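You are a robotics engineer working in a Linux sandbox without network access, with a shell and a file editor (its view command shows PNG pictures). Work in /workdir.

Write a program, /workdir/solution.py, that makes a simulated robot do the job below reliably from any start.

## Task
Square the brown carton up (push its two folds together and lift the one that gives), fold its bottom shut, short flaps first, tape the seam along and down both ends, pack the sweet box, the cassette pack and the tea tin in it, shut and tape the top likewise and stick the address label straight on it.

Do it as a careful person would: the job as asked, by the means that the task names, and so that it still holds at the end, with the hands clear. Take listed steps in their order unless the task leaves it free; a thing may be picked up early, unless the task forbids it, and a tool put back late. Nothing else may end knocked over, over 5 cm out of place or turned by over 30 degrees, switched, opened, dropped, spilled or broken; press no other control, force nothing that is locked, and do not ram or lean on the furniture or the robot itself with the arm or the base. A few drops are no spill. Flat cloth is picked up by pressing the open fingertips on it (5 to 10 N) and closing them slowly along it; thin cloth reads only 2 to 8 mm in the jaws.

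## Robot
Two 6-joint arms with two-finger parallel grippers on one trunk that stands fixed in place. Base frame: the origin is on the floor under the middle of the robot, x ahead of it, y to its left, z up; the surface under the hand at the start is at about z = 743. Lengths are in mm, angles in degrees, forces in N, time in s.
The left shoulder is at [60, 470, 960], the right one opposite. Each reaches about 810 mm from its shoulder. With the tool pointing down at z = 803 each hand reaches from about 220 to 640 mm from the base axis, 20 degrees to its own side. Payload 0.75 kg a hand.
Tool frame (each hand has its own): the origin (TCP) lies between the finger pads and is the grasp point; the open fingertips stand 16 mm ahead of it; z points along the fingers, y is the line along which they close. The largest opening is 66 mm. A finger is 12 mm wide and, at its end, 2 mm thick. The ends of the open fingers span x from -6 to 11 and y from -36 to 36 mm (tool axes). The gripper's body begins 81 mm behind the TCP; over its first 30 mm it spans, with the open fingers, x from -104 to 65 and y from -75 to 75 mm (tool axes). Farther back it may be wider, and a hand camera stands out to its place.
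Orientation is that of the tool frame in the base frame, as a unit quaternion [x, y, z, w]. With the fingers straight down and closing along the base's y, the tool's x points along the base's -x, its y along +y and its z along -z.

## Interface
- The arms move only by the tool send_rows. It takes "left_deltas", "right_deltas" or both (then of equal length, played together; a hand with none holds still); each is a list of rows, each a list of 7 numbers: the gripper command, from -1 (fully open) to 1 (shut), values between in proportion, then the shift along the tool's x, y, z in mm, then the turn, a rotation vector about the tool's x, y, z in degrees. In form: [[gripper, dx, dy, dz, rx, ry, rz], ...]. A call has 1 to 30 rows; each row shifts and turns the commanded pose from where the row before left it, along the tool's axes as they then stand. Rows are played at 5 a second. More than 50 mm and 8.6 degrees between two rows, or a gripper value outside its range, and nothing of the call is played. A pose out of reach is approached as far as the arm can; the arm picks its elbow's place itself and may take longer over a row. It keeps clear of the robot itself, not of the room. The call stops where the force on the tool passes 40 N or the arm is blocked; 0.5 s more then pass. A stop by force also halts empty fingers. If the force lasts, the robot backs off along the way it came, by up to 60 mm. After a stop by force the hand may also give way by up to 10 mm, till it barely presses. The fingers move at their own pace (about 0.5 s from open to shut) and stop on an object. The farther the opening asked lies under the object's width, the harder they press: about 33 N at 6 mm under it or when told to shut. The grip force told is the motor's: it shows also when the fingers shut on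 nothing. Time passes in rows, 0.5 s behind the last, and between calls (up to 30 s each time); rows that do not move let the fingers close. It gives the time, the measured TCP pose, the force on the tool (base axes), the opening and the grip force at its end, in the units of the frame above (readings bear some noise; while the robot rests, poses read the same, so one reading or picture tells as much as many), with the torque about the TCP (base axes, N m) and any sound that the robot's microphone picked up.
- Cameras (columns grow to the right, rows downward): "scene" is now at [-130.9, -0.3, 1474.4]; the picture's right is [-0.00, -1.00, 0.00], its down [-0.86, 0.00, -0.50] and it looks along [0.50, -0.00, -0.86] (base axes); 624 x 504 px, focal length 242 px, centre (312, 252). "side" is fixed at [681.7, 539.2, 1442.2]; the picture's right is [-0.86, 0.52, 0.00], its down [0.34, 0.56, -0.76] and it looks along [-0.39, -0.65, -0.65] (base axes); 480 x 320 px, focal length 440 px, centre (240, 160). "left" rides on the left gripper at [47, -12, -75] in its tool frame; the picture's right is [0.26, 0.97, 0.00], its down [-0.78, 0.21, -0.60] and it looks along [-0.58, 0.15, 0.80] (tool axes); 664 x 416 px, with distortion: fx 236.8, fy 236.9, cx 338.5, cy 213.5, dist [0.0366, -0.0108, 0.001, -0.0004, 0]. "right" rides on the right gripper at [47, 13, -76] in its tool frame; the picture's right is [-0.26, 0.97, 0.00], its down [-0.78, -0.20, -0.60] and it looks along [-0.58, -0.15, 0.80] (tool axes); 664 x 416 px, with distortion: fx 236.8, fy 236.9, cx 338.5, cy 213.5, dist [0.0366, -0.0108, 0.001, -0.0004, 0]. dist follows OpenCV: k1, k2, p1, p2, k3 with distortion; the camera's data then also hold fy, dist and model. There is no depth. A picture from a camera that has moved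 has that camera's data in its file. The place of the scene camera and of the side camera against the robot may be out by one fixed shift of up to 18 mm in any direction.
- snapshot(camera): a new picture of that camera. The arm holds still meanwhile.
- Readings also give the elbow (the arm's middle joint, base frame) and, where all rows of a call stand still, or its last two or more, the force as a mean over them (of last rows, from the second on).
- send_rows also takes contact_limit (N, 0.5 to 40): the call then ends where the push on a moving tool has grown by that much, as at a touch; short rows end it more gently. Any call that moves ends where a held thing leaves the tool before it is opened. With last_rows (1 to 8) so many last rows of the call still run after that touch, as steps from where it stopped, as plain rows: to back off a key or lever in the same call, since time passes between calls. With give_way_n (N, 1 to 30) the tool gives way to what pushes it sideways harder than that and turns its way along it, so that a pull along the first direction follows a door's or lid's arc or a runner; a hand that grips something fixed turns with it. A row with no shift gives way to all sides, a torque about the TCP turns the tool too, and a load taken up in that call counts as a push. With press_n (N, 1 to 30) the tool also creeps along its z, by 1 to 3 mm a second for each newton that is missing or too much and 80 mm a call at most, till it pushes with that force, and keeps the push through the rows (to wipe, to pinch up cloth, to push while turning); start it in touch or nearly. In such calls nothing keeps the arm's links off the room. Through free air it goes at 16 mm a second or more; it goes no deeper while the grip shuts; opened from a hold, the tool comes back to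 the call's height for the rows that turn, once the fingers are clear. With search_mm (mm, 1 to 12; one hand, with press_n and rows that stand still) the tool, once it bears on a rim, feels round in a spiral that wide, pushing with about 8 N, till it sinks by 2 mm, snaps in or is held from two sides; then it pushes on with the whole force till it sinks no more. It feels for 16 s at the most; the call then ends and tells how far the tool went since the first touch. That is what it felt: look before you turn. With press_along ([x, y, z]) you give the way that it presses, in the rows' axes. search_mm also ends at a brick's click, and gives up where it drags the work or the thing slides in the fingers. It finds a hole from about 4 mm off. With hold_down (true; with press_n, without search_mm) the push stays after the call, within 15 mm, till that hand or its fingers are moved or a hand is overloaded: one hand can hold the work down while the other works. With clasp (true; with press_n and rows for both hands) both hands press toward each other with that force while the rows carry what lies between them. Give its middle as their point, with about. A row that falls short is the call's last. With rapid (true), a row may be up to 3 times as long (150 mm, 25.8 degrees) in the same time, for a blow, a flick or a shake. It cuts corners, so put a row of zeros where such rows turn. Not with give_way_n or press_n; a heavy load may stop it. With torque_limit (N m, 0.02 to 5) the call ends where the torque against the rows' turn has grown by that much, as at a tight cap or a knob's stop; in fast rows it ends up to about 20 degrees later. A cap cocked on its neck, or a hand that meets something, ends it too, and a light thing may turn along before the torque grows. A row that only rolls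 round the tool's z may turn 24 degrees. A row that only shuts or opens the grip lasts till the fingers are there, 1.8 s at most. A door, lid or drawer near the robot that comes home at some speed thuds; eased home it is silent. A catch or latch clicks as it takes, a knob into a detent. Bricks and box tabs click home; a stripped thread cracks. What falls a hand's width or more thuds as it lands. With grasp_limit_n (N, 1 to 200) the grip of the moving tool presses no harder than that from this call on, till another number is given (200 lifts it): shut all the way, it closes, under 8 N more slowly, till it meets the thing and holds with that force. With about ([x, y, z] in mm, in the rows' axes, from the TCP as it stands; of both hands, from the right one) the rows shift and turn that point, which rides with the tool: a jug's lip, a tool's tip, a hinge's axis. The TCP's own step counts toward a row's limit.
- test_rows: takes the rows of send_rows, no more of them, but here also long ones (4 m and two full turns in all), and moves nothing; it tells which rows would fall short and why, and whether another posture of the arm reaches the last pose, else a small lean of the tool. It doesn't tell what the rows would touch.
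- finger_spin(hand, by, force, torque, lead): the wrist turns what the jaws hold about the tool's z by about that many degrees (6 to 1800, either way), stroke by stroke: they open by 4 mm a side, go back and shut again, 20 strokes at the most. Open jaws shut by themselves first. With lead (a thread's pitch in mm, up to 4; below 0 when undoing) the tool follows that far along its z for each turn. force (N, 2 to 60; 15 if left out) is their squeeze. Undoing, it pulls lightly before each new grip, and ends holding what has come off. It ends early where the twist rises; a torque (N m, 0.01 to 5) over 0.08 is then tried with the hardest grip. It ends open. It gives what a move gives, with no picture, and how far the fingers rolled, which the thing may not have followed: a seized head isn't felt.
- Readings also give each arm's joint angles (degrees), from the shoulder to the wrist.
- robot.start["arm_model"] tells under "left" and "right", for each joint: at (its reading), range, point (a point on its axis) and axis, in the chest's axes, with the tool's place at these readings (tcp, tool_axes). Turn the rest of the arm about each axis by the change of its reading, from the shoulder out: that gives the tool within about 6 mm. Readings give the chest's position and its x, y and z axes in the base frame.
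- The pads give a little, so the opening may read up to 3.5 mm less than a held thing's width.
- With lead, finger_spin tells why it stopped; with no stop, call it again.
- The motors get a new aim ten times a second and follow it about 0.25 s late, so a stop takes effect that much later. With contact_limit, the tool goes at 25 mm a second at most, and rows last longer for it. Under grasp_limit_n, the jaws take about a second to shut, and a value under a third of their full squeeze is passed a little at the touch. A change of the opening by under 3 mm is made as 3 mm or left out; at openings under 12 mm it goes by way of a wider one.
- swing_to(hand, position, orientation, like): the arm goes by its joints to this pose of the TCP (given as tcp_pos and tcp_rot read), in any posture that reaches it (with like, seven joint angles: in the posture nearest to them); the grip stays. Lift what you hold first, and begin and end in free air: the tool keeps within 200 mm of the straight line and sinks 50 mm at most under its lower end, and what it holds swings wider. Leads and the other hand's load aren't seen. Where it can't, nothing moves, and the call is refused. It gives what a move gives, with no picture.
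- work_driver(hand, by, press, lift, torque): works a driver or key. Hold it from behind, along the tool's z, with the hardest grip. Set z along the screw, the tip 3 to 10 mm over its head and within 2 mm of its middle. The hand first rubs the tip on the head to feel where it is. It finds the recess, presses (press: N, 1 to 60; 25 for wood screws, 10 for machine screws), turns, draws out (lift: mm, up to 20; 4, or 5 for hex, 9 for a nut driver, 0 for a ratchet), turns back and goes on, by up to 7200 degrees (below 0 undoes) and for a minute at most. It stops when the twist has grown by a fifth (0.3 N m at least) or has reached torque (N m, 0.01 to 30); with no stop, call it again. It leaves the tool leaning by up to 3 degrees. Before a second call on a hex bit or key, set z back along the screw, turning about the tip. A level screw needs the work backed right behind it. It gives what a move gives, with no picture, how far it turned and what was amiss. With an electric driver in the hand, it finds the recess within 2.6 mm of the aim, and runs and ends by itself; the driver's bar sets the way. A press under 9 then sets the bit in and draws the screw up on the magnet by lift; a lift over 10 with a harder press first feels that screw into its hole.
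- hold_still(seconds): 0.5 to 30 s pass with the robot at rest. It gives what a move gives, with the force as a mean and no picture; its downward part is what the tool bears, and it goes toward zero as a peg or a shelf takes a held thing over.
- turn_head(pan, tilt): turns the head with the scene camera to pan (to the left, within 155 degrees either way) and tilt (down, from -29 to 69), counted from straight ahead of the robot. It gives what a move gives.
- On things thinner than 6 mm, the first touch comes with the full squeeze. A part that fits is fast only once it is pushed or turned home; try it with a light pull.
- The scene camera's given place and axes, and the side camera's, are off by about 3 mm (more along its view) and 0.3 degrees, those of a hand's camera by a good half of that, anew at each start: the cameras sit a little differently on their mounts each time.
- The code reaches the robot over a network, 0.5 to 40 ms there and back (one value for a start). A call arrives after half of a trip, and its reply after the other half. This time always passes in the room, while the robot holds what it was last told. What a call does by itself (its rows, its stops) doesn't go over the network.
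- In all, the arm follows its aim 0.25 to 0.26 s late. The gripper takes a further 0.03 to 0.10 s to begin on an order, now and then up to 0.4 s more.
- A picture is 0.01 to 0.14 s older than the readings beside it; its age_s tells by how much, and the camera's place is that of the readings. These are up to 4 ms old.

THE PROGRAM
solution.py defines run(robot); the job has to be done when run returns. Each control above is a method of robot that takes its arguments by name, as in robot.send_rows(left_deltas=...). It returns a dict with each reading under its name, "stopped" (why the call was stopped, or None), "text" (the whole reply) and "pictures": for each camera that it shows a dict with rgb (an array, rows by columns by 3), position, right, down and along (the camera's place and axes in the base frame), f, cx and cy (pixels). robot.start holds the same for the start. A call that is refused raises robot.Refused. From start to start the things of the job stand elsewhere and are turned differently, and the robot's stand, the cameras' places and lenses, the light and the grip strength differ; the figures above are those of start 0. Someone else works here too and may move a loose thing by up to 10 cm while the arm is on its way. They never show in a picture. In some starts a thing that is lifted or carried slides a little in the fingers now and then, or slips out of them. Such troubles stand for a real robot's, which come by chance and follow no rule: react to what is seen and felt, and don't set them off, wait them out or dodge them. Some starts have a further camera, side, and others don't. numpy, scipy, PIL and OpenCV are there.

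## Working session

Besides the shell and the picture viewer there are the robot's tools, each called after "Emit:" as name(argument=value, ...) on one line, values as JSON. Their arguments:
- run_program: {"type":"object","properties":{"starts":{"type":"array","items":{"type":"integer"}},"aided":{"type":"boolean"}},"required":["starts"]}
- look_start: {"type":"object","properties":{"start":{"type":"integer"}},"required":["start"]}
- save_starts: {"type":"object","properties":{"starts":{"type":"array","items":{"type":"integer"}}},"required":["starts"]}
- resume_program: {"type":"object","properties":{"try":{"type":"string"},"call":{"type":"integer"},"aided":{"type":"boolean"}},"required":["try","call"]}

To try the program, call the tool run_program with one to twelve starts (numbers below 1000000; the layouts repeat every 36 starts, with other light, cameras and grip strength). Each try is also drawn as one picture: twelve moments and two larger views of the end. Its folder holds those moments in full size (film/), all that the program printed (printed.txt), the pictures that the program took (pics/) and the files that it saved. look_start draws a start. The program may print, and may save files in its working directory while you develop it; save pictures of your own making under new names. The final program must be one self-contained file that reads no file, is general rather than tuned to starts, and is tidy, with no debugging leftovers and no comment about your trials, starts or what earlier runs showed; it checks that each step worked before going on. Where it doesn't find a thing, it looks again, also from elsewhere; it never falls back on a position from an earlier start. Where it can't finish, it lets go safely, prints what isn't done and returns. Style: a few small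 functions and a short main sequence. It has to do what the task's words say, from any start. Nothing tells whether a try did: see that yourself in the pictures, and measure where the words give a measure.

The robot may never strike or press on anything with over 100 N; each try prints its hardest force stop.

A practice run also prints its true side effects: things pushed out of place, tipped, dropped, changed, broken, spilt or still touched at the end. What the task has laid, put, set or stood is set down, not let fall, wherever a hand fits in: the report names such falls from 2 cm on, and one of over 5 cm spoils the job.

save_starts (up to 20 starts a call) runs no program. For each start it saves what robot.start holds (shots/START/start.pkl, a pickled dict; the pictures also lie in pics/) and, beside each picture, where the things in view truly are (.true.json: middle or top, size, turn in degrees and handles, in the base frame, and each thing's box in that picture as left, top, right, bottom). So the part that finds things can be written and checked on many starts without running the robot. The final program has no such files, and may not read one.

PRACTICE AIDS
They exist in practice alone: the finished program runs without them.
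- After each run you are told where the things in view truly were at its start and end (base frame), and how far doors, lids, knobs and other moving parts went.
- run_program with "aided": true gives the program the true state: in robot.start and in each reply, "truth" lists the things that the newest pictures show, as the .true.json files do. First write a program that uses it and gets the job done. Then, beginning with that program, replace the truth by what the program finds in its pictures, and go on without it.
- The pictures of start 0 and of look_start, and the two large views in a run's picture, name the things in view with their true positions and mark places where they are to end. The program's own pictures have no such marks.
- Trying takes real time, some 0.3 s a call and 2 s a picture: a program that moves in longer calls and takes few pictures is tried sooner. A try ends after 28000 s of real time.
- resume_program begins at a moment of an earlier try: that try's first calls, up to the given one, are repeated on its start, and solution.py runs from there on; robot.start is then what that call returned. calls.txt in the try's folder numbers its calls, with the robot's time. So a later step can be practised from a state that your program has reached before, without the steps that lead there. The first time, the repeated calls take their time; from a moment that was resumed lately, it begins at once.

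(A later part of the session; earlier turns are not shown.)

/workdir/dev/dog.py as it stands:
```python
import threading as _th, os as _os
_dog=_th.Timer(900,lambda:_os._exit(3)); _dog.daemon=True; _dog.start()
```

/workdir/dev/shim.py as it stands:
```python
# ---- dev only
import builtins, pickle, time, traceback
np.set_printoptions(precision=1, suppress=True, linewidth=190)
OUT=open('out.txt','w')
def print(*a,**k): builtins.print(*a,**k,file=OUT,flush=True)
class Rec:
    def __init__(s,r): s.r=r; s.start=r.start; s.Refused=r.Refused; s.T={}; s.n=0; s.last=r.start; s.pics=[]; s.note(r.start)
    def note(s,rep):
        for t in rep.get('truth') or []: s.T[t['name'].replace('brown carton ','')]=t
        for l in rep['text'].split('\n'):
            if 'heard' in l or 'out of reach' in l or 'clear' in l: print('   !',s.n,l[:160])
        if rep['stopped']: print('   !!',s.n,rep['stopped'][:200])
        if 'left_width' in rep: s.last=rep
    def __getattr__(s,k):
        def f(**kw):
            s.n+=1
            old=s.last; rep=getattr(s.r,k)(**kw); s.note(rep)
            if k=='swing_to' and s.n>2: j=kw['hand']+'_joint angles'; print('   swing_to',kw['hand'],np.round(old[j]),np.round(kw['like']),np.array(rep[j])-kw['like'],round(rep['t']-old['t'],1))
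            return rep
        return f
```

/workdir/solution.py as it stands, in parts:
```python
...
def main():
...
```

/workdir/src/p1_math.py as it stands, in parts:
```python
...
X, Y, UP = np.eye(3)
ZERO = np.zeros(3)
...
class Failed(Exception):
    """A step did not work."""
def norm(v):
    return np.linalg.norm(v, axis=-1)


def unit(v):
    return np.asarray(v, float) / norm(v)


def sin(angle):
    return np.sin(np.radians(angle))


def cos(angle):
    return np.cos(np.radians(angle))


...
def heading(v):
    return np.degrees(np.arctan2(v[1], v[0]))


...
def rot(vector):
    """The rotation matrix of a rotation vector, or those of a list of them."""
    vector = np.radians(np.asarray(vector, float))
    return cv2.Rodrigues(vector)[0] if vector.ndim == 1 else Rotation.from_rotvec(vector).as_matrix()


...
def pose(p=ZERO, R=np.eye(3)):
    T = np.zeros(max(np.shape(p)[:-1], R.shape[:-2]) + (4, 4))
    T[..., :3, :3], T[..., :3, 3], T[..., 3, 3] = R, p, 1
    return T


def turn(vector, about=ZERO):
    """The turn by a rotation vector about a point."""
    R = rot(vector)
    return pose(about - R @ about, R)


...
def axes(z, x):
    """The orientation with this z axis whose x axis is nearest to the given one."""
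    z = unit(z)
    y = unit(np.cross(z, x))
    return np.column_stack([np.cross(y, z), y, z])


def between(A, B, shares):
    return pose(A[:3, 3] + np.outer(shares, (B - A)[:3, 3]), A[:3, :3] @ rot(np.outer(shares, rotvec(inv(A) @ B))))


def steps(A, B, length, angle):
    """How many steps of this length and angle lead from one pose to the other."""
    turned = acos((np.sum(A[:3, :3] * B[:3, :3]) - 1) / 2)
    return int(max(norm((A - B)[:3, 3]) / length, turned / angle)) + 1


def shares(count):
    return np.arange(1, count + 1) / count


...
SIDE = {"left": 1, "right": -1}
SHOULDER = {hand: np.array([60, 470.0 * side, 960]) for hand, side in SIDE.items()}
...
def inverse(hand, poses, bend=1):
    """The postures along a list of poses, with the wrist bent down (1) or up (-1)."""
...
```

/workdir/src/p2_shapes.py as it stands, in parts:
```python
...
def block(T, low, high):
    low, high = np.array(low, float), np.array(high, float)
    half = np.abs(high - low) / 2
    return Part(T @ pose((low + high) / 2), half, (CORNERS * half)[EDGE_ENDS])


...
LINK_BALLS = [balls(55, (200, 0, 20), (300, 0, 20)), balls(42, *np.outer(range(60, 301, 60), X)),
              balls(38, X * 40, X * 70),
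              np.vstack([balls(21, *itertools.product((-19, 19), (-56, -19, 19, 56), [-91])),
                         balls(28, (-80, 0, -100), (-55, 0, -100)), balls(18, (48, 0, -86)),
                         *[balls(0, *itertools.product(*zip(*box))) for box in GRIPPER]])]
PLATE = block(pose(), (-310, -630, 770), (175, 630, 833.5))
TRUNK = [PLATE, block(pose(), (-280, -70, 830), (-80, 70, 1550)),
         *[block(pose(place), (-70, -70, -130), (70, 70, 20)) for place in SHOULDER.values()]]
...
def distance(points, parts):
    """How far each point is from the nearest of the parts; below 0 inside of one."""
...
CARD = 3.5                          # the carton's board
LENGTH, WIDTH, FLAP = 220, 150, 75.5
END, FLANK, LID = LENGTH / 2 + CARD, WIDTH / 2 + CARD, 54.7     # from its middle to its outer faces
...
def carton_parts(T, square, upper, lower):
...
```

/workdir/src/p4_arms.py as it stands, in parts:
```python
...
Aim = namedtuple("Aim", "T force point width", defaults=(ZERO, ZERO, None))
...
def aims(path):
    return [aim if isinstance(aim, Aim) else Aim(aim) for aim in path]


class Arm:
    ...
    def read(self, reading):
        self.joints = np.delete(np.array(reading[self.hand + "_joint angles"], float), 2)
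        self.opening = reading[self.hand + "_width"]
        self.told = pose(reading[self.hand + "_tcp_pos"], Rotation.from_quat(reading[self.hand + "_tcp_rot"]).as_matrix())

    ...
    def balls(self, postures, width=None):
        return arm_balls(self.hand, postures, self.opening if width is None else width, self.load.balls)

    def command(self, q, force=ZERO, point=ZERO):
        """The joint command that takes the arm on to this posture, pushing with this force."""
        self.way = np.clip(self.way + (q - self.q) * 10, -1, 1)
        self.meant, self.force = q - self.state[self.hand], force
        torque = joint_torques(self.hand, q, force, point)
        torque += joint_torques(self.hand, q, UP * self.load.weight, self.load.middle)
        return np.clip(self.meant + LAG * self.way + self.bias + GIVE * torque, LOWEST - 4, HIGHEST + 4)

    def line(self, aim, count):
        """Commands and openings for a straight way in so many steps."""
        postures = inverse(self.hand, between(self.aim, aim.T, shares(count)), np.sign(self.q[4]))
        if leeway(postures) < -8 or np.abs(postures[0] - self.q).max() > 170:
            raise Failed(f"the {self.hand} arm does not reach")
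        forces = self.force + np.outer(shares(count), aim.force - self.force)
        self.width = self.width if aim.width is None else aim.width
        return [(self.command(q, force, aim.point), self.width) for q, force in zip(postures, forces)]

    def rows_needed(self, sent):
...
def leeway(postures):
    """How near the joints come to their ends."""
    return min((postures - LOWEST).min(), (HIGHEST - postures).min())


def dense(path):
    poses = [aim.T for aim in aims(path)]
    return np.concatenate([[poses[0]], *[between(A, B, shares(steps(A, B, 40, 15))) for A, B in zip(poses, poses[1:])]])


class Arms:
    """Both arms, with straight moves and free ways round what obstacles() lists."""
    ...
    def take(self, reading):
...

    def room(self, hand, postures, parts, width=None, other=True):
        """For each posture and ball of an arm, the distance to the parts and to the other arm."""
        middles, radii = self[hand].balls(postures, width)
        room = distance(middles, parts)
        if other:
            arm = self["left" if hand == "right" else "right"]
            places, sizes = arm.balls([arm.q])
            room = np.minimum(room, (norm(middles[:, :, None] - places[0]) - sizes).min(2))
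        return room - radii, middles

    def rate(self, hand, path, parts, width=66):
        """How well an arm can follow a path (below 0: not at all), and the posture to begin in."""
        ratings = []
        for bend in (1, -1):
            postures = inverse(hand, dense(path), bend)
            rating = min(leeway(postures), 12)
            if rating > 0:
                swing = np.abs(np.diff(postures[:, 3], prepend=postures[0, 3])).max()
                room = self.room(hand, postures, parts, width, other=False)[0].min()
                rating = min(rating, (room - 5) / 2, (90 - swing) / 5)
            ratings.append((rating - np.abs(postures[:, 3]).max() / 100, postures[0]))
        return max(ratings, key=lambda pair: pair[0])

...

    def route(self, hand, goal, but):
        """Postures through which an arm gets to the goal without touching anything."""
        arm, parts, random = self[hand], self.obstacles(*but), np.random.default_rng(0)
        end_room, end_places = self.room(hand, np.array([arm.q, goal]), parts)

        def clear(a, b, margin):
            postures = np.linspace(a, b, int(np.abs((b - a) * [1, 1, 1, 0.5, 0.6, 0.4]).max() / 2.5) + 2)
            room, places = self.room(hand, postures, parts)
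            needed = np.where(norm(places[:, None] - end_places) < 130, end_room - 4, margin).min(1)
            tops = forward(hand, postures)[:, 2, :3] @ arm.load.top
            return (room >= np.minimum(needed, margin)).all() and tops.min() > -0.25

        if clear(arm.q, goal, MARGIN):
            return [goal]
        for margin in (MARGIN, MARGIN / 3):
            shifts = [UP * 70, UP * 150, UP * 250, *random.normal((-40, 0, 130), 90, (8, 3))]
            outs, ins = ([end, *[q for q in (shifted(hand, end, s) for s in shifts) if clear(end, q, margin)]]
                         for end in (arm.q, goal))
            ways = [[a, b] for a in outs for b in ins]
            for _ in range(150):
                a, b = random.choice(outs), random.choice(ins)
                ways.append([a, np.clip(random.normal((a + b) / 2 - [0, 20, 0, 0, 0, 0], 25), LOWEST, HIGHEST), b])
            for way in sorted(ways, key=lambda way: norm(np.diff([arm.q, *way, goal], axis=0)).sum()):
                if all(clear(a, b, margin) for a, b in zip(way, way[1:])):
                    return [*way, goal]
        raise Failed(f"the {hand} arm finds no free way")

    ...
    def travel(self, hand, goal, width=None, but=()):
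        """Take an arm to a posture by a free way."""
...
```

View /workdir/v/a.png

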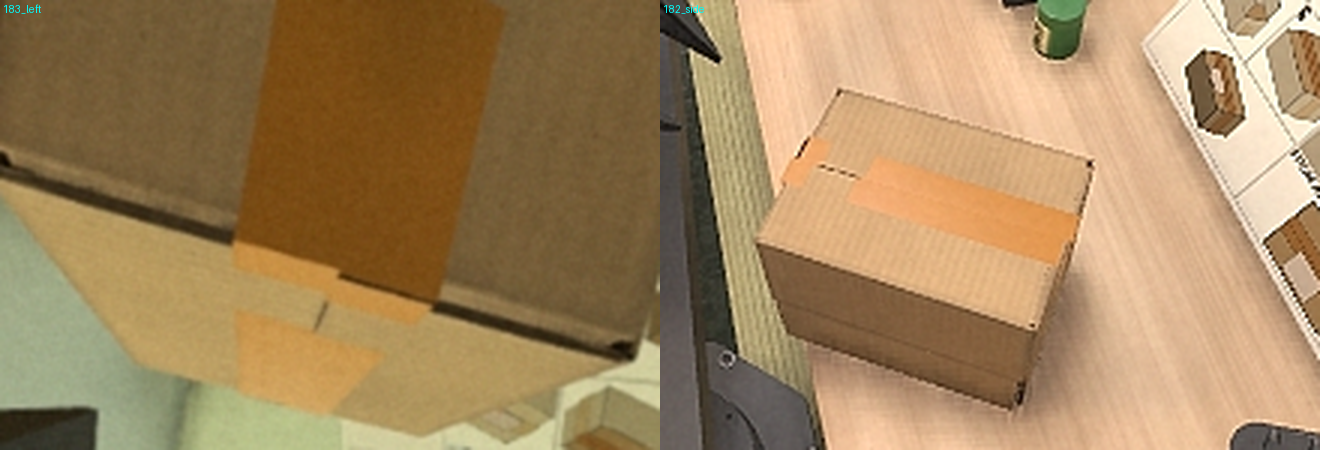

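```bash
cd /workdir; cat dev/top.py; timeout 200 python3 dev/top.py; ls v; python3 - <<'E'
import json,glob
for s in range(36):
    T={}
    for f in glob.glob(f'shots/{s}/pics/*.true.json'):
        d=json.load(open(f)); d=d if isinstance(d,list) else d.get('things',d)
        for t in d: T[t['name']]=t
    g=lambda n:('%d,%d/%d'%(*T[n]['centre'][:2],T[n]['yaw']) if n in T else '-')
    print(s,*[g(n) for n in('brown carton','label feeder','red tape gun','sweet box','cassette pack','tea tin')])
E
```

```text
import json,glob,pickle,cv2,numpy as np
def proj(c,P):
    d=P-c['position']; x=d@c['right']/(d@c['along']); y=d@c['down']/(d@c['along'])
    return np.stack([c['cx']+c['f']*x,c['cy']+c['f']*y],-1)
ims=[]
for s in range(36):
    T={}
    for f in glob.glob(f'shots/{s}/pics/*.true.json'):
        for t in json.load(open(f))['things']: T[t['name']]=t
    d=pickle.load(open(f'shots/{s}/start.pkl','rb')); c=d['pictures']['scene']
    z=T['sweet box']['foot_top_z'][0]
    X,Y=np.meshgrid(np.arange(1000,50,-5.),np.arange(600,-1000,-5.),indexing='ij')
    uv=proj(c,np.stack([X,Y,X*0+z],-1)).astype(np.float32)
    im=cv2.remap(c['rgb'],uv[...,0],uv[...,1],cv2.INTER_LINEAR)
    for y in(470,-470): cv2.circle(im,(int((600-y)/5),int((1000-60)/5)),int(600/5),(0,255,0),1)
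    cv2.putText(im,str(s),(3,14),0,.5,(0,0,255),2)
    ims.append(im); print(s,c['position'],c['f'],d['head pan, tilt'],end=' | ')
W=np.vstack([np.hstack(ims[i*6:i*6+6]) for i in range(6)])
cv2.imwrite('v/a.png',W[...,::-1])
0 [-1.3090e+02 -3.0000e-01  1.4744e+03] 241.8 [-0.2, 59.7] | 1 [-130.6    2.9 1474.7] 272.5 [2.2, 59.4] | 2 [-1.1100e+02 -8.0000e-01  1.4995e+03] 234.0 [-0.5, 43.0] | 3 [-114.6  -16.3 1496. ] 258.1 [-10.0, 45.2] | 4 [-129.8   -6.4 1475.7] 315.0 [-4.8, 58.7] | 5 [-128.3   11.5 1477.7] 237.3 [8.4, 57.2] | 6 [-133.4  -19.3 1474.4] 279.5 [-14.7, 59.6] | 7 [-117.9   -2.1 1489.1] 289.7 [-1.3, 49.5] | 8 [-111.7  -24.9 1504. ] 234.5 [-14.6, 40.4] | 9 [-132.2  -18.9 1475.3] 315.3 [-14.2, 59.0] | 10 [-118.1  -11.2 1489.8] 269.9 [-7.1, 49.1] | 11 [-116.3   13.9 1492.8] 260.5 [8.8, 47.2] | 12 [-1.1300e+02  9.0000e-01  1.4963e+03] 314.7 [0.5, 45.0] | 13 [-125.5  -22.4 1483.3] 312.3 [-15.4, 53.3] | 14 [-128.5  -11.9 1477.6] 234.9 [-8.6, 57.3] | 15 [-127.7  -27.7 1482.7] 232.4 [-19.3, 53.7] | 16 [-123.5  -20.1 1484.9] 301.4 [-13.6, 52.3] | 17 [-119.7   -8.2 1487.2] 292.2 [-5.4, 50.8] | 18 [-119.3   12.1 1488.3] 275.3 [7.8, 50.0] | 19 [-120.4   26.  1490.9] 268.0 [16.7, 48.4] | 20 [-129.1  -14.9 1477.6] 279.1 [-10.8, 57.3] | 21 [-1.3080e+02  1.2000e+00  1.4744e+03] 297.2 [0.9, 59.7] | 22 [-116.9  -10.7 1491.4] 323.4 [-6.8, 48.0] | 23 [-118.4  -10.9 1489.4] 278.3 [-7.0, 49.4] | 24 [-112.7  -11.  1497.8] 264.9 [-6.7, 44.1] | 25 [-122.5   21.3 1486.4] 287.8 [14.1, 51.3] | 26 [-115.4   -4.4 1492.7] 321.7 [-2.7, 47.2] | 27 [-117.6  -23.  1493.7] 261.2 [-14.4, 46.6] | 28 [-118.6   15.3 1489.8] 242.8 [9.8, 49.0] | 29 [-127.6  -11.1 1478.4] 284.8 [-7.9, 56.7] | 30 [-114.2   -8.4 1495. ] 236.1 [-5.2, 45.8] | 31 [-114.7  -25.4 1499. ] 258.9 [-15.4, 43.4] | 32 [-119.9   17.1 1488.6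] 320.3 [11.1, 49.8] | 33 [-116.3   10.9 1492.3] 254.2 [6.8, 47.5] | 34 [-123.    -6.3 1482.9] 315.4 [-4.3, 53.6] | 35 [-117.2  -23.7 1494.5] 253.1 [-14.8, 46.1] | a.png
b.png
m.png
s0.png
0 287,-198/-100 562,-3/-82 - 368,-5/-19 385,96/-13 399,199/161
1 377,-143/-61 596,146/-46 - 377,64/-1 258,194/-95 364,241/-156
2 364,-140/-97 609,204/-77 - 420,98/-176 440,243/135 568,80/169
3 474,-254/-84 562,-26/-77 - 475,122/168 375,34/-7 309,-66/129
4 428,-281/-89 586,-34/-89 - 436,-117/-12 489,169/93 345,106/-19
5 451,-71/-57 614,178/-72 495,-461/36 362,150/-19 386,256/-171 499,345/88
6 472,-102/-114 659,77/-94 - 343,151/77 528,166/12 500,90/-102
7 487,-89/-90 687,145/-65 465,-440/6 449,106/-6 425,245/27 538,209/133
8 382,-237/-111 647,-22/-79 - 455,0/-62 407,166/-173 517,172/15
9 302,-318/-73 523,-17/-96 - 380,-128/-10 360,113/176 334,-1/135
10 699,-188/-24 674,187/-27 - 540,38/63 439,208/154 412,127/121
11 380,9/-91 590,308/-89 - 442,231/-141 306,297/-71 585,190/13
12 492,-234/-96 581,34/-96 - 455,33/91 317,76/38 453,212/169
13 331,-193/-107 604,58/-102 372,-541/4 366,-6/13 339,135/70 427,115/69
14 332,-266/-92 611,60/-112 - 373,-13/-170 429,81/-171 347,237/58
15 369,-318/-101 - 309,-705/-1 319,-130/11 336,0/-149 465,123/87
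16 408,-167/-87 653,23/-95 - 375,65/169 509,180/-112 345,160/25
17 461,-183/-89 685,100/-73 - 471,109/-56 362,54/76 492,245/-9
18 324,-134/-80 577,139/-109 387,-463/28 392,78/1 334,205/-168 532,314/-45
19 357,-69/-75 566,209/-104 - 402,111/166 527,364/175 319,251/-9
20 436,-144/-95 619,85/-95 - 465,33/-156 362,226/-119 586,249/137
21 586,-251/-83 517,35/-83 - 389,-47/100 341,137/-122 634,230/72
22 - 636,18/-98 - 414,-7/-6 493,200/-109 574,147/122
23 501,-79/-85 570,138/-82 - 364,54/10 284,200/62 443,190/88
24 422,-131/-92 590,110/-92 - 373,61/0 364,234/50 560,238/-143
25 471,-12/-89 511,216/-94 456,-384/9 412,379/-68 334,143/17 302,329/2
26 - - - 431,-60/0 391,48/159 530,141/170
27 483,-235/-55 635,52/-60 - 462,60/52 313,37/5 427,192/27
28 410,-155/-97 - - 378,40/-5 358,217/132 526,212/23
29 367,-205/-73 594,80/-116 - 563,-137/71 342,30/-46 425,212/-13
30 450,-129/-90 605,157/-99 - 336,71/90 433,174/106 453,56/-87
31 - 603,-67/-97 377,-679/3 381,-94/-5 375,6/-135 613,44/45
32 457,-144/-109 640,117/-90 - 356,95/-111 410,289/103 483,170/24
33 467,-90/-58 707,158/-103 - 414,139/3 474,254/0 475,333/-92
34 453,-255/-78 598,-16/-92 - 385,-52/-149 549,152/73 403,196/-142
35 359,-215/-107 566,98/-97 - 346,10/-10 369,123/155 387,235/-138
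```

View /workdir/v/a.png

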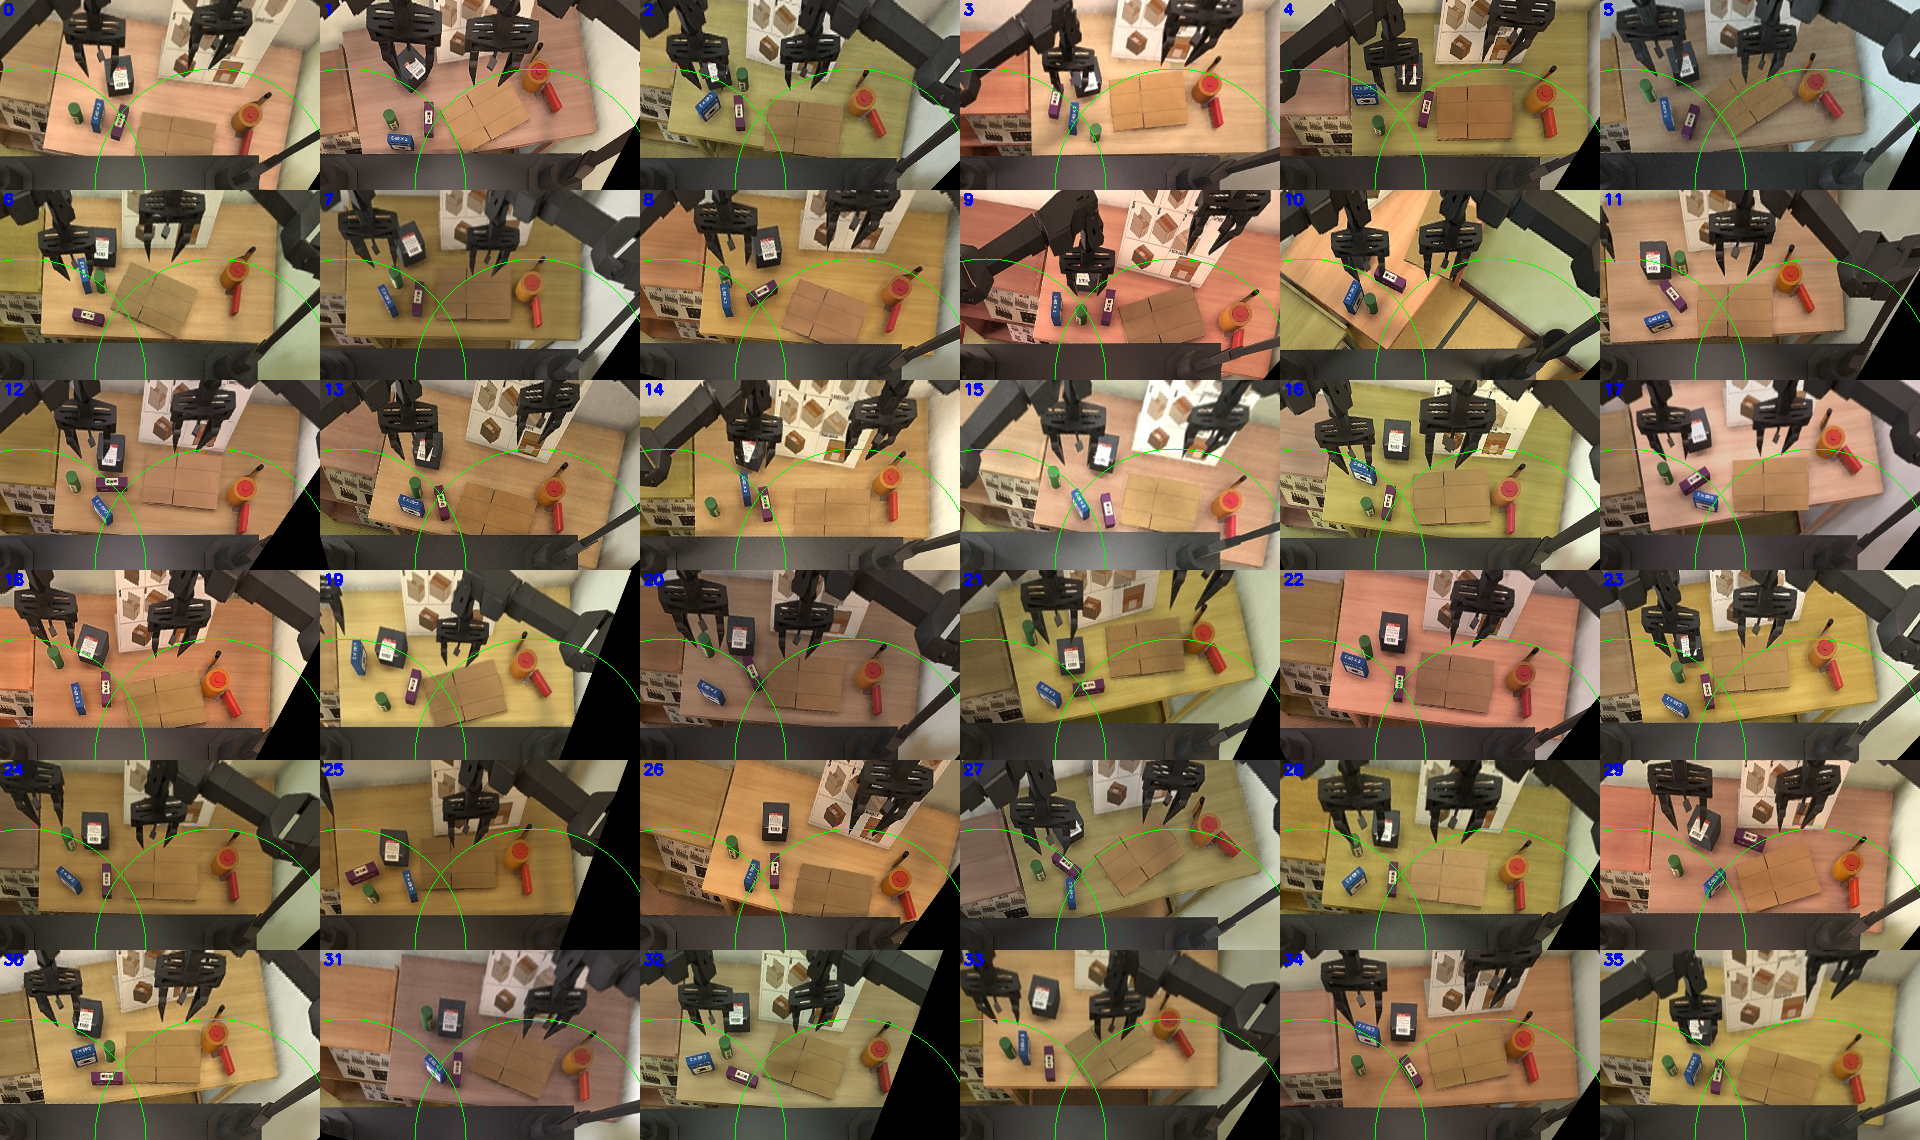

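```bash
cd /workdir; cat dev/e_sq_ok.py; echo ------; cat dev/e_short_ok.py; echo ------; cat dev/box1.py; echo -----; awk '/^def main/,0' runs/029_start11/solution.py | head -40; echo -----; awk '/^def main/,0' runs/035_start11/solution.py | head -30;  echo -----; awk '/^def main/,0' runs/043_start11/solution.py | head -40
```

```text
def main(b):
    b.quiet=True
    b.snap('scene'); T=b.T; st(b)
    z=743
    def fr():
        global u,v,w,f
        c=np.array([*T['brown carton']['centre'][:2],z]); C=rot('z',T['brown carton']['yaw'])
        u,v,w=C.T; f=lambda *a:c+C@a
    def tl(p,t,g=1): R=frame(sind(t)*u-cosd(t)*w,x=-v); return p-R@[2,-2,16],R,g
    def tr(p,t,g=-1): R=frame(-sind(t)*u-cosd(t)*w,x=-v); return p-R@[2,-33,12],R,g
    fr(); lt,rt,zl,zr=23,17,1.5,5.5
    b.both([tl(f(-123,0,60),lt),tl(f(-123,0,25),lt)],[tr(f(274,0,60),rt),tr(f(274,0,30),rt)],learn=True)
    b.both([tl(f(-123,0,zl),lt),tl(f(-110,0,zl),lt)],[tr(f(274,0,zr),rt),tr(f(260,0,zr),rt)],step=8)
    for F in(14,18,22,26,30):
        b.push={'left':u*F,'right':-u*F}
        b.both([tl(f(-105,0,zl),lt)]*3,[tr(f(261,0,zr),rt)]*3,step=8)
        b.both([tl(f(-105,0,zl),t) for t in(23,23,20,18,20,23,26,29,26,23)],[tr(f(261,0,zr+14),rt)],step=8); st(b,F)
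        if T['left wall']['now']>4: break
    def arc(a,t):
        d=unit([220+150*cosd(a),0,150*sind(a)]); F=np.interp(a,[8,25,50],[22,13,6])*(d[0]*u+d[2]*w)
        b.push={'left':F*[1,1,0],'right':-F}
        b.both([tl(f(-107,0,zl),np.interp(a,[10,95],[23,49]))],[tr(f(112+150*cosd(a),0,150*sind(a)),t)],step=12)
        print(a,b.F('left'),b.F('right'),end=''); st(b)
    for a,t in[(15,17),(25,16),(45,14),(65,12),(85,10)]: arc(a,t)
    b.snap('side','right')
    b.push['right']=-u*2-w*8
    b.go('right',*tr(f(112+150*cosd(85),0,163),-2),step=4,turn=3); st(b)
    b.push['left']=u*0; b.by('left',-u*100+w*60); st(b)
    b.snap('side','right')
    P=lambda a,h=0:tr(f(112+150*cosd(min(a,120)),0,16+150*sind(a)+h),-5)
    b.via('right',[P(a) for a in np.linspace(90,120,4)],step=10); print(T['left wall']['now'])
    b.push['right']=-w*3; b.via('right',[P(a) for a in np.linspace(120,172,6)],step=12)
    b.r.hold_still(seconds=8)
    print(T['left wall']['now'],b.F('right')); b.snap('side')
    b.push['right']=w*0; b.go('right',*P(118,60),step=10); print('free',T['left wall']['now'])
    b.snap('scene')
------
def main(b):
    b.quiet=True
    b.snap('scene','side'); T=b.T; sf(b); c,u,v=boxf(b)
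    def two(L,**k): b.both([tool('left',*a) for a in L],[tool('right',*a) for a in L],**k)
    b.both([(b.cmd['left'][0]+UP*200,)],[(b.cmd['right'][0]+UP*200,)])
    def tool(h,s,z,w=66):
        i=SIDE[h]*u; R=frame(v*sind(25)-UP*cosd(25),x=-v)
        return c-i*(111.7-s+w/2)+UP*(49+z)+v*45-R@[0,0,16],R,1-w/33
    two([(-30,110),(-30,60)],learn=True); two([(-5,55),(20,42),(35,22),(38,0)],step=10); sf(b,90)
    two([(33,-15),(26,-27)],step=10); sf(b,130); b.snap('side')
    two([(22,-27,50),(18,-27,35),(14,-27,16)]); sf(b,'pinch'); print(b.last['left_width']); b.r.hold_still(seconds=2); sf(b); b.snap('left')
    two([(18,-27,35),(26,-27),(33,-15),(38,0),(38,100)],step=15); sf(b,'free'); b.snap('side')
    c,u,v=boxf(b)
    def tool(h,c,a,gap=0):
        s=SIDE[h]; R=rot('z',a*.6)@frame(s*u,x=-v)
        return c-s*rot('z',a)@u*(113.5+gap)-R@[2,0,16],R,-1
    two([(c+UP*200,0,50),(c,0,20)],learn=True); two([(c,0,0)],step=6)
    b.push={'left':u*8,'right':-u*8}; two([(c,0,0)]*3)
    c2=np.array([385,-45,c[2]])
    for a in(0,32,65):
        d=rot('z',a)@u*8; b.push={'left':d,'right':-d}; two([(c+(c2-c)*a/65+UP*12,a)],step=15)
    two([(c2,65)],step=5); b.push={'left':u*0,'right':u*0}; two([(c2,65)]*3+[(c2,65,20)],step=10); two([(c2+UP*200,65,20)])
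    b.snap('side','scene'); sf(b,'free'); c,u,v=boxf(b)
    def tool(h,a,r,t,off=4,up=0):
        i=-SIDE[h]*v; j=i if h=='right' else rot('z',30)@i; R=frame(j*sind(t)-UP*cosd(t),x=-j); d=UP*cosd(a)+i*sind(a); n=UP*sind(a)-i*cosd(a)
        return c-i*76.7+UP*(53+up)+d*r+n*off-R@[0,0,16],R,1
    two([(0,50,60,60,120),(-25,55,70,20)],learn=True)
    for a,r,t in[(0,55,70),(20,55,60),(45,55,50),(70,55,45),(90,50,45)]: two([(a,r,t)],step=10); sf(b,a)
    b.snap('side'); b.r.hold_still(seconds=2); two([(60,50,45,10),(20,50,50,10)],step=10); sf(b,'free'); b.snap('side')
------
def boxf(b):
    T=b.T; l,r=np.array(T['left wall']['centre']),np.array(T['right wall']['centre']); u=rot('z',T['brown carton']['yaw'])[:,0]
    return (l+r)/2,u,np.cross(UP,u)
def sf(b,tag=''):
    T=b.T; c=T['brown carton']; print(' ',tag,c['centre'],c['yaw'],c['tilt'],'sq',T['left wall']['now'],*[(e[0],[round(T.get(f'{k} {e} flap',{'now':-99})['now']) for k in('left','right','front','back')]) for e in('bottom','top')],b.F('left').round(),b.F('right').round())
-----
def main(b):
    b.quiet=True
    b.snap('scene'); T=b.T; st(b)
    C=rot('z',T['brown carton']['yaw']); u,v,w=C.T; c=np.array([*T['brown carton']['centre'][:2],743+78.5])
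    def tool(h,c,a,gap=0,pitch=0,g=-1):
        s=SIDE[h]; R=rot(u,-a)@frame(s*u,x=-w)@rot('y',pitch)
        return c-s*u*(113.5+gap)-R@[2,0,16],R,g
    def two(L,**k): b.both([tool('left',*a) for a in L],[tool('right',*a) for a in L],**k)
    two([(c+w*150,0,50,25),(c,0,20,25)],learn=True); two([(c,0,0,25)],step=6)
    b.push={'left':u*8,'right':-u*8}; two([(c,0,0,25)]*3); st(b,'clasp'); print(b.F('left'),b.F('right'))
    two([(c+w*60,0,0,15),(c+w*95,30,0,5),(c+w*95,60,0,0),(c+w*75,90,0,0)],step=20); b.snap('side','scene'); st(b,'air')
    two([(c+w*49,90,0,0)],step=6); st(b,'down')
    b.push={'left':u*0,'right':-u*0}; two([(c+w*49,90,0,0)]*3+[(c+w*49,90,40,0)],step=10); b.snap('side','scene','left','right'); st(b,'free')
-----
def main(b):
    b.quiet=True
    b.snap('scene','side'); T=b.T; sf(b); c,u,v=boxf(b)
    def two(L,**k): b.both([tool('left',*a) for a in L],[tool('right',*a) for a in L],**k)
    def tool(h,a,r,t,off=4,up=0):
        i=-SIDE[h]*v; j=i if h=='right' else rot('z',50)@i; R=frame(j*sind(t)-UP*cosd(t),x=-j); d=UP*cosd(a)+i*sind(a); n=UP*sind(a)-i*cosd(a)
        return c-i*76.7+UP*(53+up)+d*r+n*off-R@[0,0,16],R,1
    two([(0,50,60,30,100),(0,55,60,25)],learn=True); b.quiet=False; two([(0,55,60,15)]); b.quiet=True
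    for a,r,t in[(20,55,60),(45,55,50),(70,55,45),(90,50,45)]: two([(a,r,t)],step=10); sf(b,a)
    b.snap('side'); b.r.hold_still(seconds=2); two([(60,50,45,10),(20,50,50,10),(20,50,50,10,60)],step=10); sf(b,'free'); b.snap('side')
    c,u,v=boxf(b); RL=frame(u*sind(40)-UP*cosd(40),x=-u); pl=c-u*70+UP*55-RL@[2,0,16]
    t=T['red tape gun']; G=rot('z',t['yaw']); H=frame([1,0,-1],x=[-1,0,-1]); p=np.array([*t['centre'][:2],743])+G@[-66,-17.5,26]; R=G@H
    b.both([(pl+UP*90,RL,-1),(pl+UP*65,)],[(p+UP*220,R,-1),(p+UP*50,)],learn=True); b.go('right',p,step=12); b.go('right',g=1); b.snap('scene'); gs(b)
    b.by('right',UP*250); gs(b)
    b.go('left',pl+UP*25,step=8); sf(b); b.go('left',pl,step=8); sf(b); b.push['left']=-UP*12; b.go('left'); sf(b); b.snap('side','left')
-----
def main():
    R.T['red tape gun']=dict(centre=[490,-345,772],yaw=27,size=[307,125,58])
    snap('scene','side'); sf(); B=boxT(); B2=pose((375,-75,B[2,3]),rot(UP*-32))
    def clasp(h,o):
        s=SIDE[h]; tl=lambda B,gap=0,f=0:Aim(B@pose(-s*X*(END+gap),axes(s*X,-Y*o[1])@rot(Y*o[0]))@pose(-TIP),B[:3,0]*s*f)
        up=lambda B,z:pose(UP*z)@B
        return [tl(B,40),tl(B,0),tl(B,0,8),tl(B,0,8),tl(up(B,12),0,8),tl(up(B2,12),0,8),tl(B2,0,8),tl(B2),tl(B2),tl(B2,40)]
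    P={}
    for h in SIDE:
        o,q=A.choose(h,lambda o:clasp(h,o),[(a,k) for a in(0,15,-15,30,-30,45,-45) for k in(1,-1)],but=['carton']); print(h,o,q); P[h]=clasp(h,o); A.travel(h,q,66)
    A.move(10,**P); snap('side','scene'); sf('turned'); B=boxT()
    hold=lambda z,f=0:Aim(B@pose((-70,0,LID+z),axes((sin(40),0,-cos(40)),-X))@pose(-TIP),-UP*f)
    _,q=A.choose('left',lambda o:[hold(75),hold(0)],[0],but=['carton']); A.travel('left',q)
    H=pose((-66,-17.5,24),axes((cos(50),0,-sin(50)),UP)); T=pose((490,-345,TZ),rot(UP*27))@H
    _,q=A.choose('right',lambda o:[T],[0],but=['red tape gun']); print(q)
    A.travel('right',shifted('right',q,UP*70)); A.swing('right',[shifted('right',q,UP*35),q],12); sf(); A.grip('right',0); snap('scene','right'); rs('grip',0)
    A['right'].load=Load(np.c_[apply(inv(H),GUN_BALLS[:,:3]),GUN_BALLS[:,3]],5,apply(inv(H),(20,0,29)),H[2,:3])
    A.swing('right',[shifted('right',q,UP*100)],15); rs('lift'); snap('right'); sf()
    A.move(8,left=[hold(0),hold(0,12)]); sf()
    G=gunin()[0]; B=boxT()
    at=lambda s,z,beta:B@pose((s,0,LID+z),axes(-Y,(sin(beta),0,-cos(beta))))@pose(-ROLLER)@inv(G)
    _,q=A.choose('right',lambda o:[at(160,-50,0)],[0],but=['carton','red tape gun']); print(q)
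    A.travel('right',q,but=['red tape gun']); rs('near'); sf(); snap('side','right','left')
```

```bash
cd /workdir
python3 - <<'E'
s=open('src/p4_arms.py').read()
s=s.replace("""        self.width = self.width if aim.width is None else aim.width
        return [(self.command(q, force, aim.point), self.width) for q, force in zip(postures, forces)]
""","""        widths = np.linspace(self.width, self.width if aim.width is None else aim.width, count + 1)[1:]
        self.width = widths[-1]
        return [(self.command(q, force, aim.point), width) for q, force, width in zip(postures, forces, widths)]
""")
a=s.index("    def rate(self"); b=s.index("    def route(self")
s=s[:a]+'''    def rate(self, hand, path, parts):
        """How well an arm can follow a path (below 0: not at all), and its postures on the way."""
        ratings, poses = [], dense([aim.T for aim in aims(path)], 40, 15)
        for bend in (1, -1):
            postures = inverse(hand, poses, bend)
            rating = min(leeway(postures), 12)
            if rating > -3:
                swing = np.abs(np.diff(postures[:, 3], prepend=postures[0, 3])).max()
                middles, radii = self[hand].balls(postures, max(aim.width or 0 for aim in aims(path)))
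                height = (middles[..., 2] - radii)[:, :BODY_BALLS].min() - self.state["table"][0]
                rating = min(rating, (distance(middles, parts) - radii - 5).min() / 2, height, (90 - swing) / 5)
            ratings.append((rating - np.abs(postures[:, 3]).max() / 100, postures))
        return max(ratings, key=lambda pair: pair[0])

    def choose(self, hand, paths, parts):
        """The best of some paths, earlier ones being liked better: its rating, the path and the postures on it."""
        best = (-999, None, None)
        for i, path in enumerate(paths):
            if best[0] > max(10 - i / 2, 5):
                break
            rating, postures = self.rate(hand, path, parts)
            best = max(best, (rating, path, postures), key=lambda entry: entry[0])
        return best

'''+s[b:]
s=s.replace('''def dense(path):
    poses = [aim.T for aim in aims(path)]
    return np.concatenate([[poses[0]], *[between(A, B, shares(steps(A, B, 40, 15))) for A, B in zip(poses, poses[1:])]])
''','''def dense(poses, length, angle):
    return np.concatenate([[poses[0]], *[between(A, B, shares(steps(A, B, length, angle))) for A, B in zip(poses, poses[1:])]])
''')
s=s.replace("""self.robot, self.obstacles, self.heard = robot, obstacles, \"\"""","""self.robot, self.state, self.obstacles, self.heard = robot, state, obstacles, \"\"""")
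a=s.index("    def room(self"); b=s.index("    def rate(self")
s=s[:a]+'''    def room(self, hand, postures, parts):
        """For each posture and ball of an arm, the distance to the parts and to the other arm."""
        other = self["left" if hand == "right" else "right"]
        (middles, radii), (places, sizes) = self[hand].balls(postures), other.balls([other.q])
        room = np.minimum(distance(middles, parts), (norm(middles[:, :, None] - places[0]) - sizes).min(2))
        return room - radii, middles

'''+s[b:]
open('src/p4_arms.py','w').write(s)
s=open('src/p2_shapes.py').read()
s=s.replace("PLATE = block","BODY_BALLS = sum(map(len, LINK_BALLS))\nPLATE = block")
s+='''GOODS = {"sweet box": (150, 44, 36), "cassette pack": (110, 36, 70), "tea tin": (54, 54, 70)}
ROLLER = np.array([141.0, -51, 29])      # on the tape gun
GUN_BALLS = np.vstack([balls(32, (60, 10, 29), (8, 10, 29), (34, 36, 29), (34, -16, 29)), balls(18, (-140, -17, 29)),
                       balls(29, (128, -40, 29), (90, -30, 29))])
HINGE = np.array([LENGTH + CARD, WIDTH + CARD]) / 2      # how far the short and the long flaps' hinges are from the middle


'''
open('src/p2_shapes.py','w').write(s)
E
cat > src/p6_ways.py <<'E'
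# ---------------------------------------------------------------- the hands' paths
# Each function gives the paths that a hand may take for one step. B is the carton's pose: x along its seam, z up.

TIP = np.array([9.0, 0, 16])


def raised(T, height):
    return pose(UP * height) @ T


def pointing(azimuth, lean):
    """The fingers point down, but by so much toward the azimuth, with the hand's camera beneath."""
    return rot(UP * azimuth) @ axes((sin(lean), 0, -cos(lean)), -X)


def touch(B, place, R, force=ZERO, width=None, point=TIP):
    return Aim(B @ pose(place, R) @ pose(-point), B[:3, :3] @ force, point, width)


def clasp_paths(poses, hand):
    """With the open fingertips on an end wall, through a list of the carton's poses."""
    side, poses = SIDE[hand], dense(poses, 25, 7)
    for lean, roll in itertools.product((25, 45), (0, 180, 45, 135, 225, 315, 90, 270)):
        def aim(B, gap, force):
            R = rot(X * roll) @ axes(side * X, -UP)
            level = unit(side * B[:3, 0] + 0.5 * unit((B[:3, 3] - SHOULDER[hand]) * (1, 1, 0)))
            x, _, z = (level * cos(lean) - UP * sin(lean)) @ B[:3, :3] @ R
            pitch = heading((z, x))
            place = -side * X * (END + gap + 7 * abs(sin(pitch)))
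            return touch(B, place, R @ rot(Y * pitch), side * X * force, 66, TIP - X * 7)

        first, last = poses[0], poses[-1]
        yield [aim(first, 35, 0), aim(first, 8, 0), aim(first, 0, 0), aim(first, 0, 9), *[aim(B, 0, 9) for B in poses],
               aim(last, 0, 9), aim(last, 0, 0), aim(last, 6, 0), aim(last, 35, 0)]


def flap_point(u, side, angle, radius, off):
    """A point by a long flap that is folded inward by the angle, so far off its middle plane to the outside."""
    return u, side * (HINGE[1] - radius * sin(angle) + off * cos(angle)), 53 + radius * cos(angle) + off * sin(angle)


def flare_paths(B, hand):
    """Fold a long flap outward."""
    side = SIDE[hand]
    for lean, azimuth in itertools.product((30, 42), (0, -25, 25)):
        arc = [(0, 115, -22), (0, 55, -22), *[(-angle, 52, -4) for angle in range(0, 121, 20)], (-60, 52, -25), (-10, 115, -25)]
        yield [touch(B, flap_point(-8 * side, side, *point), pointing(90 - 90 * side + azimuth, lean), width=0) for point in arc]


SHORT_ARC = [(-35, 60), (-5, 55), (20, 42), (35, 22), (38, -2)]     # inward and upward from a short flap's hinge


def shut_paths(B, hand, flare):
    """Both hands fold the short flaps. The left one straddles a long flap and pinches it over them for the right one to hold."""
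    for lean, azimuth in itertools.product((45, 55, 35), (0, -15, 15)) if hand == "left" else ():
        def aim(inward, up, tilt, width=66, back=0):
            R = rot(-X * tilt) @ pointing(azimuth, lean)
            place = np.array([inward - HINGE[0], -33 - flare / 4, 49 + up]) - R[:, 2] * back
            return touch(B, place, R, width=width, point=TIP + Y * (width / 2 + 1))

        pinch = [aim(*SHORT_ARC[-1], 50, width) for width in (66, 55, 44, 33, 22, 22, 22, 22)]
        yield [*[aim(*point, -0.8 * flare) for point in SHORT_ARC], *pinch, aim(38, 3, 50, 36), *[aim(38, 3, 50, 36, 80)] * 3]
    for lean, azimuth in itertools.product((35, 45, 28), (160, 135, 180)) if hand == "right" else ():
        places = [(HINGE[0] - inward, 15, 49 + up) for inward, up in SHORT_ARC + SHORT_ARC[-1:] * 5]
        places += [(75, 15, 115), (60, -38, 115), *[(60, -38, 75)] * 3, (60, -38, LID)]
        path = [touch(B, place, pointing(azimuth, lean), width=0) for place in places]
        yield [*path, path[-1]._replace(force=-UP * 10)]


def hold_paths(B, flare):
    """The left hand folds the second long flap and comes to rest with a finger on either one."""
    for azimuth, lean in itertools.product((-50, -35), (48, 55)):
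        R, lead = pointing(azimuth, lean), TIP - Y * 34
        arc = [(-flare - 10, 45, 25), *[(angle, 50, 4) for angle in np.linspace(-flare, 88, 7)]]
        yield [*[touch(B, flap_point(-80, 1, *point), R, width=66, point=lead) for point in arc],
               touch(B, (-60, 40, LID + 8), R), touch(B, (-60, 0, LID + 8), R), touch(B, (-60, 0, LID), R),
               touch(B, (-60, 0, LID), R, -UP * 12)]


# Where each of the goods is to stand in the carton (x, y, turn) and how far the hand leans that puts it there.
PACKING = {"sweet box": (-25, -21, -8, 0), "cassette pack": (-30, 30, -8, 0), "tea tin": (72, 22, 0, 28)}


def goods_grip(name, azimuth, lean):
    return pose(UP * (GOODS[name][2] - 15), pointing(azimuth, lean)) @ pose((-2, 0, -16))


def pack_path(B, name, grip):
    """Into the middle of the carton's mouth, sideways and down onto its floor."""
    x, y, turned, _ = PACKING[name]
    places = [(0.7 * x, 0.6 * y, 140), (0.7 * x, 0.6 * y, 45), (x, y, 28), (x, y, -35), (x, y, -47)]
    return [Aim(B @ pose(place, rot(UP * turned)) @ grip) for place in places]


E
cat > dev/t_cell.py <<'E'
OFF={'left':np.array([0,.16,-.35,-.92,1.54,-.23]),'right':np.array([-1.09,-.32,-.42,2.72,1.89,-.04]),'table':[743]}
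TZ=743
def snap(*c):
    for k in c: R.snapshot(camera=k)
def boxT():
    T=R.T; l,r=np.array(T['left wall']['centre']),np.array(T['right wall']['centre']); return pose((l+r)/2,rot(UP*heading(r-l)))
def on(n): t=R.T[n]; return pose([*t['centre'][:2],TZ],rot(UP*t['yaw']))
def flaps():
    e,o=('bottom',('front','right','back','left')) if boxT()[2,3]>TZ+100 else ('top',('back','right','front','left'))
    return [round(R.T.get(f'{k} {e} flap',{'now':0})['now']) for k in o]
def obstacles(*but):
    P={'table':[block(pose(),(-1000,-2000,0),(2000,2000,TZ))],'trunk':TRUNK,'carton':carton_parts(boxT(),90,flaps(),[0]*4),'leaflet':[block(pose((680,20,TZ))@turn(Y*36),(0,-230,0),(40,230,330))]}
    for n in('sweet box','cassette pack','tea tin','label feeder','red tape gun'):
        if n in R.T: s=np.array(R.T[n]['size']); P[n]=[block(on(n),s*[-.5,-.5,0],s*[.5,.5,1])]
    return [p for n in P if n not in but for p in P[n]]
def F(h): return np.round(R.last[h+'_wrist_force'])
def sf(tag=''): B=boxT(); print(' ',tag,R.n,B[:3,3].round(),round(heading(B[:3,0])),R.T['brown carton']['tilt'],'sq',round(R.T['left wall']['now']),flaps(),F('left'),F('right'),*[(A[h].tool-A[h].aim)[:3,3].round() for h in SIDE])
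def reach(but,**ways):
    P={}
    for h,w in ways.items():
        r,P[h],qs=A.choose(h,w,obstacles('table',*but)); print('   rate',h,round(r,1),qs.min(0).round(),qs.max(0).round())
        if r<-3: raise Failed('no way')
        A.travel(h,qs[0],P[h][0].width,[b for b in but if b!='carton'])
    return P
def run(robot):
    global R,A
    R=Rec(robot); A=Arms(R,OFF,obstacles)
    for h in SIDE:
        if robot.start[h+'_grip_force']>5: A[h].width=0
        A.take(R.swing_to(hand=h,position=R.last[h+'_tcp_pos'],orientation=R.last[h+'_tcp_rot'],like=R.last[h+'_joint angles'])); A[h].bias[1]=-.8
    t0=time.process_time()
    try: main()
    except Exception: print(traceback.format_exc()[-300:]); snap('side')
    print('cpu',time.process_time()-t0)
E
cat > mk3 <<'E'
#!/bin/sh
cd /workdir; cat src/p1_math.py dev/dog.py src/p2_shapes.py src/p4_arms.py src/p6_ways.py dev/shim.py dev/t_cell.py "$@" > solution.py; python3 -m py_compile solution.py; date
E
chmod +x mk3; sed -i "/if k=='swing_to' and s.n>2/d" dev/shim.py
cat > dev/off.py <<'E'
import pickle,time
for f in('p1_math','p2_shapes','p4_arms','p6_ways'): exec(open(f'/workdir/src/{f}.py').read())
np.set_printoptions(precision=1,suppress=True,linewidth=200)
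class Rb: start=pickle.load(open('/workdir/shots/11/start.pkl','rb'))
A=Arms(Rb,{'left':np.zeros(6),'right':np.zeros(6),'table':[743]},None)
def Bx(x,y,a,z=LID): return pose((x,y,743+z),rot(UP*a))
def rt(h,w): return A.choose(h,w,TRUNK)[0]
E
cat > /tmp/t.py <<'E'
exec(open('/workdir/dev/off.py').read())
for x,y,a in[(380,-77,-31),(380,-77,-50),(350,-150,-35),(420,-150,-45),(420,-50,-45),(400,-220,-50)]:
    o=[]
    for z,fl in((129,0),(LID,55)):
        B=Bx(x,y,a,z); o+=[rt(h,shut_paths(B,h,fl)) for h in SIDE]+[rt('left',hold_paths(B,fl))]
    B0=Bx(x,y,a,129); B1=Bx(340,20,-85)
    for d in(1,-1):
        H=Bx(360,-20,-85,200); P=[B0,raised(B0,50),H,H@turn(X*90*d),H@turn(X*180),raised(B1,40)@turn(X*180),B1@turn(X*180)]
        o+=[rt(h,clasp_paths(P,h)) for h in SIDE]
    o+=[rt(h,clasp_paths([B1,raised(B1,15),raised(B,15),B],h)) for h in SIDE]
    print(x,y,a,np.array(o).round())
for x,y,a in[(340,20,-85),(320,0,-90),(380,60,-90),(380,120,-90),(340,20,-60)]:
    B=Bx(x,y,a); print(x,y,a,np.round([rt(h,flare_paths(B,h)) for h in SIDE]+[rt('left',[pack_path(B,n,goods_grip(n,az,-PACKING[n][3]*(1 if az else -1.3)))]) for n in GOODS for az in(0,180)]))
E
time timeout 300 python3 /tmp/t.py
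```

```text
380 -77 -31 [ 12.  12.  11.  -5.  12.  11.   3.  -7.  -3.  -4. -14.   9.]
380 -77 -50 [10. 12. 11. -8. 12. 11.  3.  9.  5. 11.  5. 11.]
350 -150 -35 [  8.  12.  12. -17.  12.  11.   3.  11.  -2.  11. -14.  10.]
420 -150 -45 [10. 12. 12. -2. 12. 11.  3.  7.  7.  7. 11. 11.]
420 -50 -45 [  9.  12.  11.   1.  12.  11.   3. -21.   7.  -4.   7.  11.]
400 -220 -50 [ 11.  12.  12. -10.  12.  10.   3.   7.   7.  11.  11.  11.]
340 20 -85 [12. 12. 12. 12. 12. 12. 12. 12.]
320 0 -90 [12.  5. 12. 12. 12. 12. 12. 12.]
380 60 -90 [12. 12. 12. 12. 12. 12. 12. 12.]
380 120 -90 [12. 12. 12. 12. 12. 12. 11. 12.]
340 20 -60 [ 12.  12.  12.  -6.  12.  -2.  12. -10.]
real	0m3.888s
user	0m3.949s
sys	0m0.064s
```

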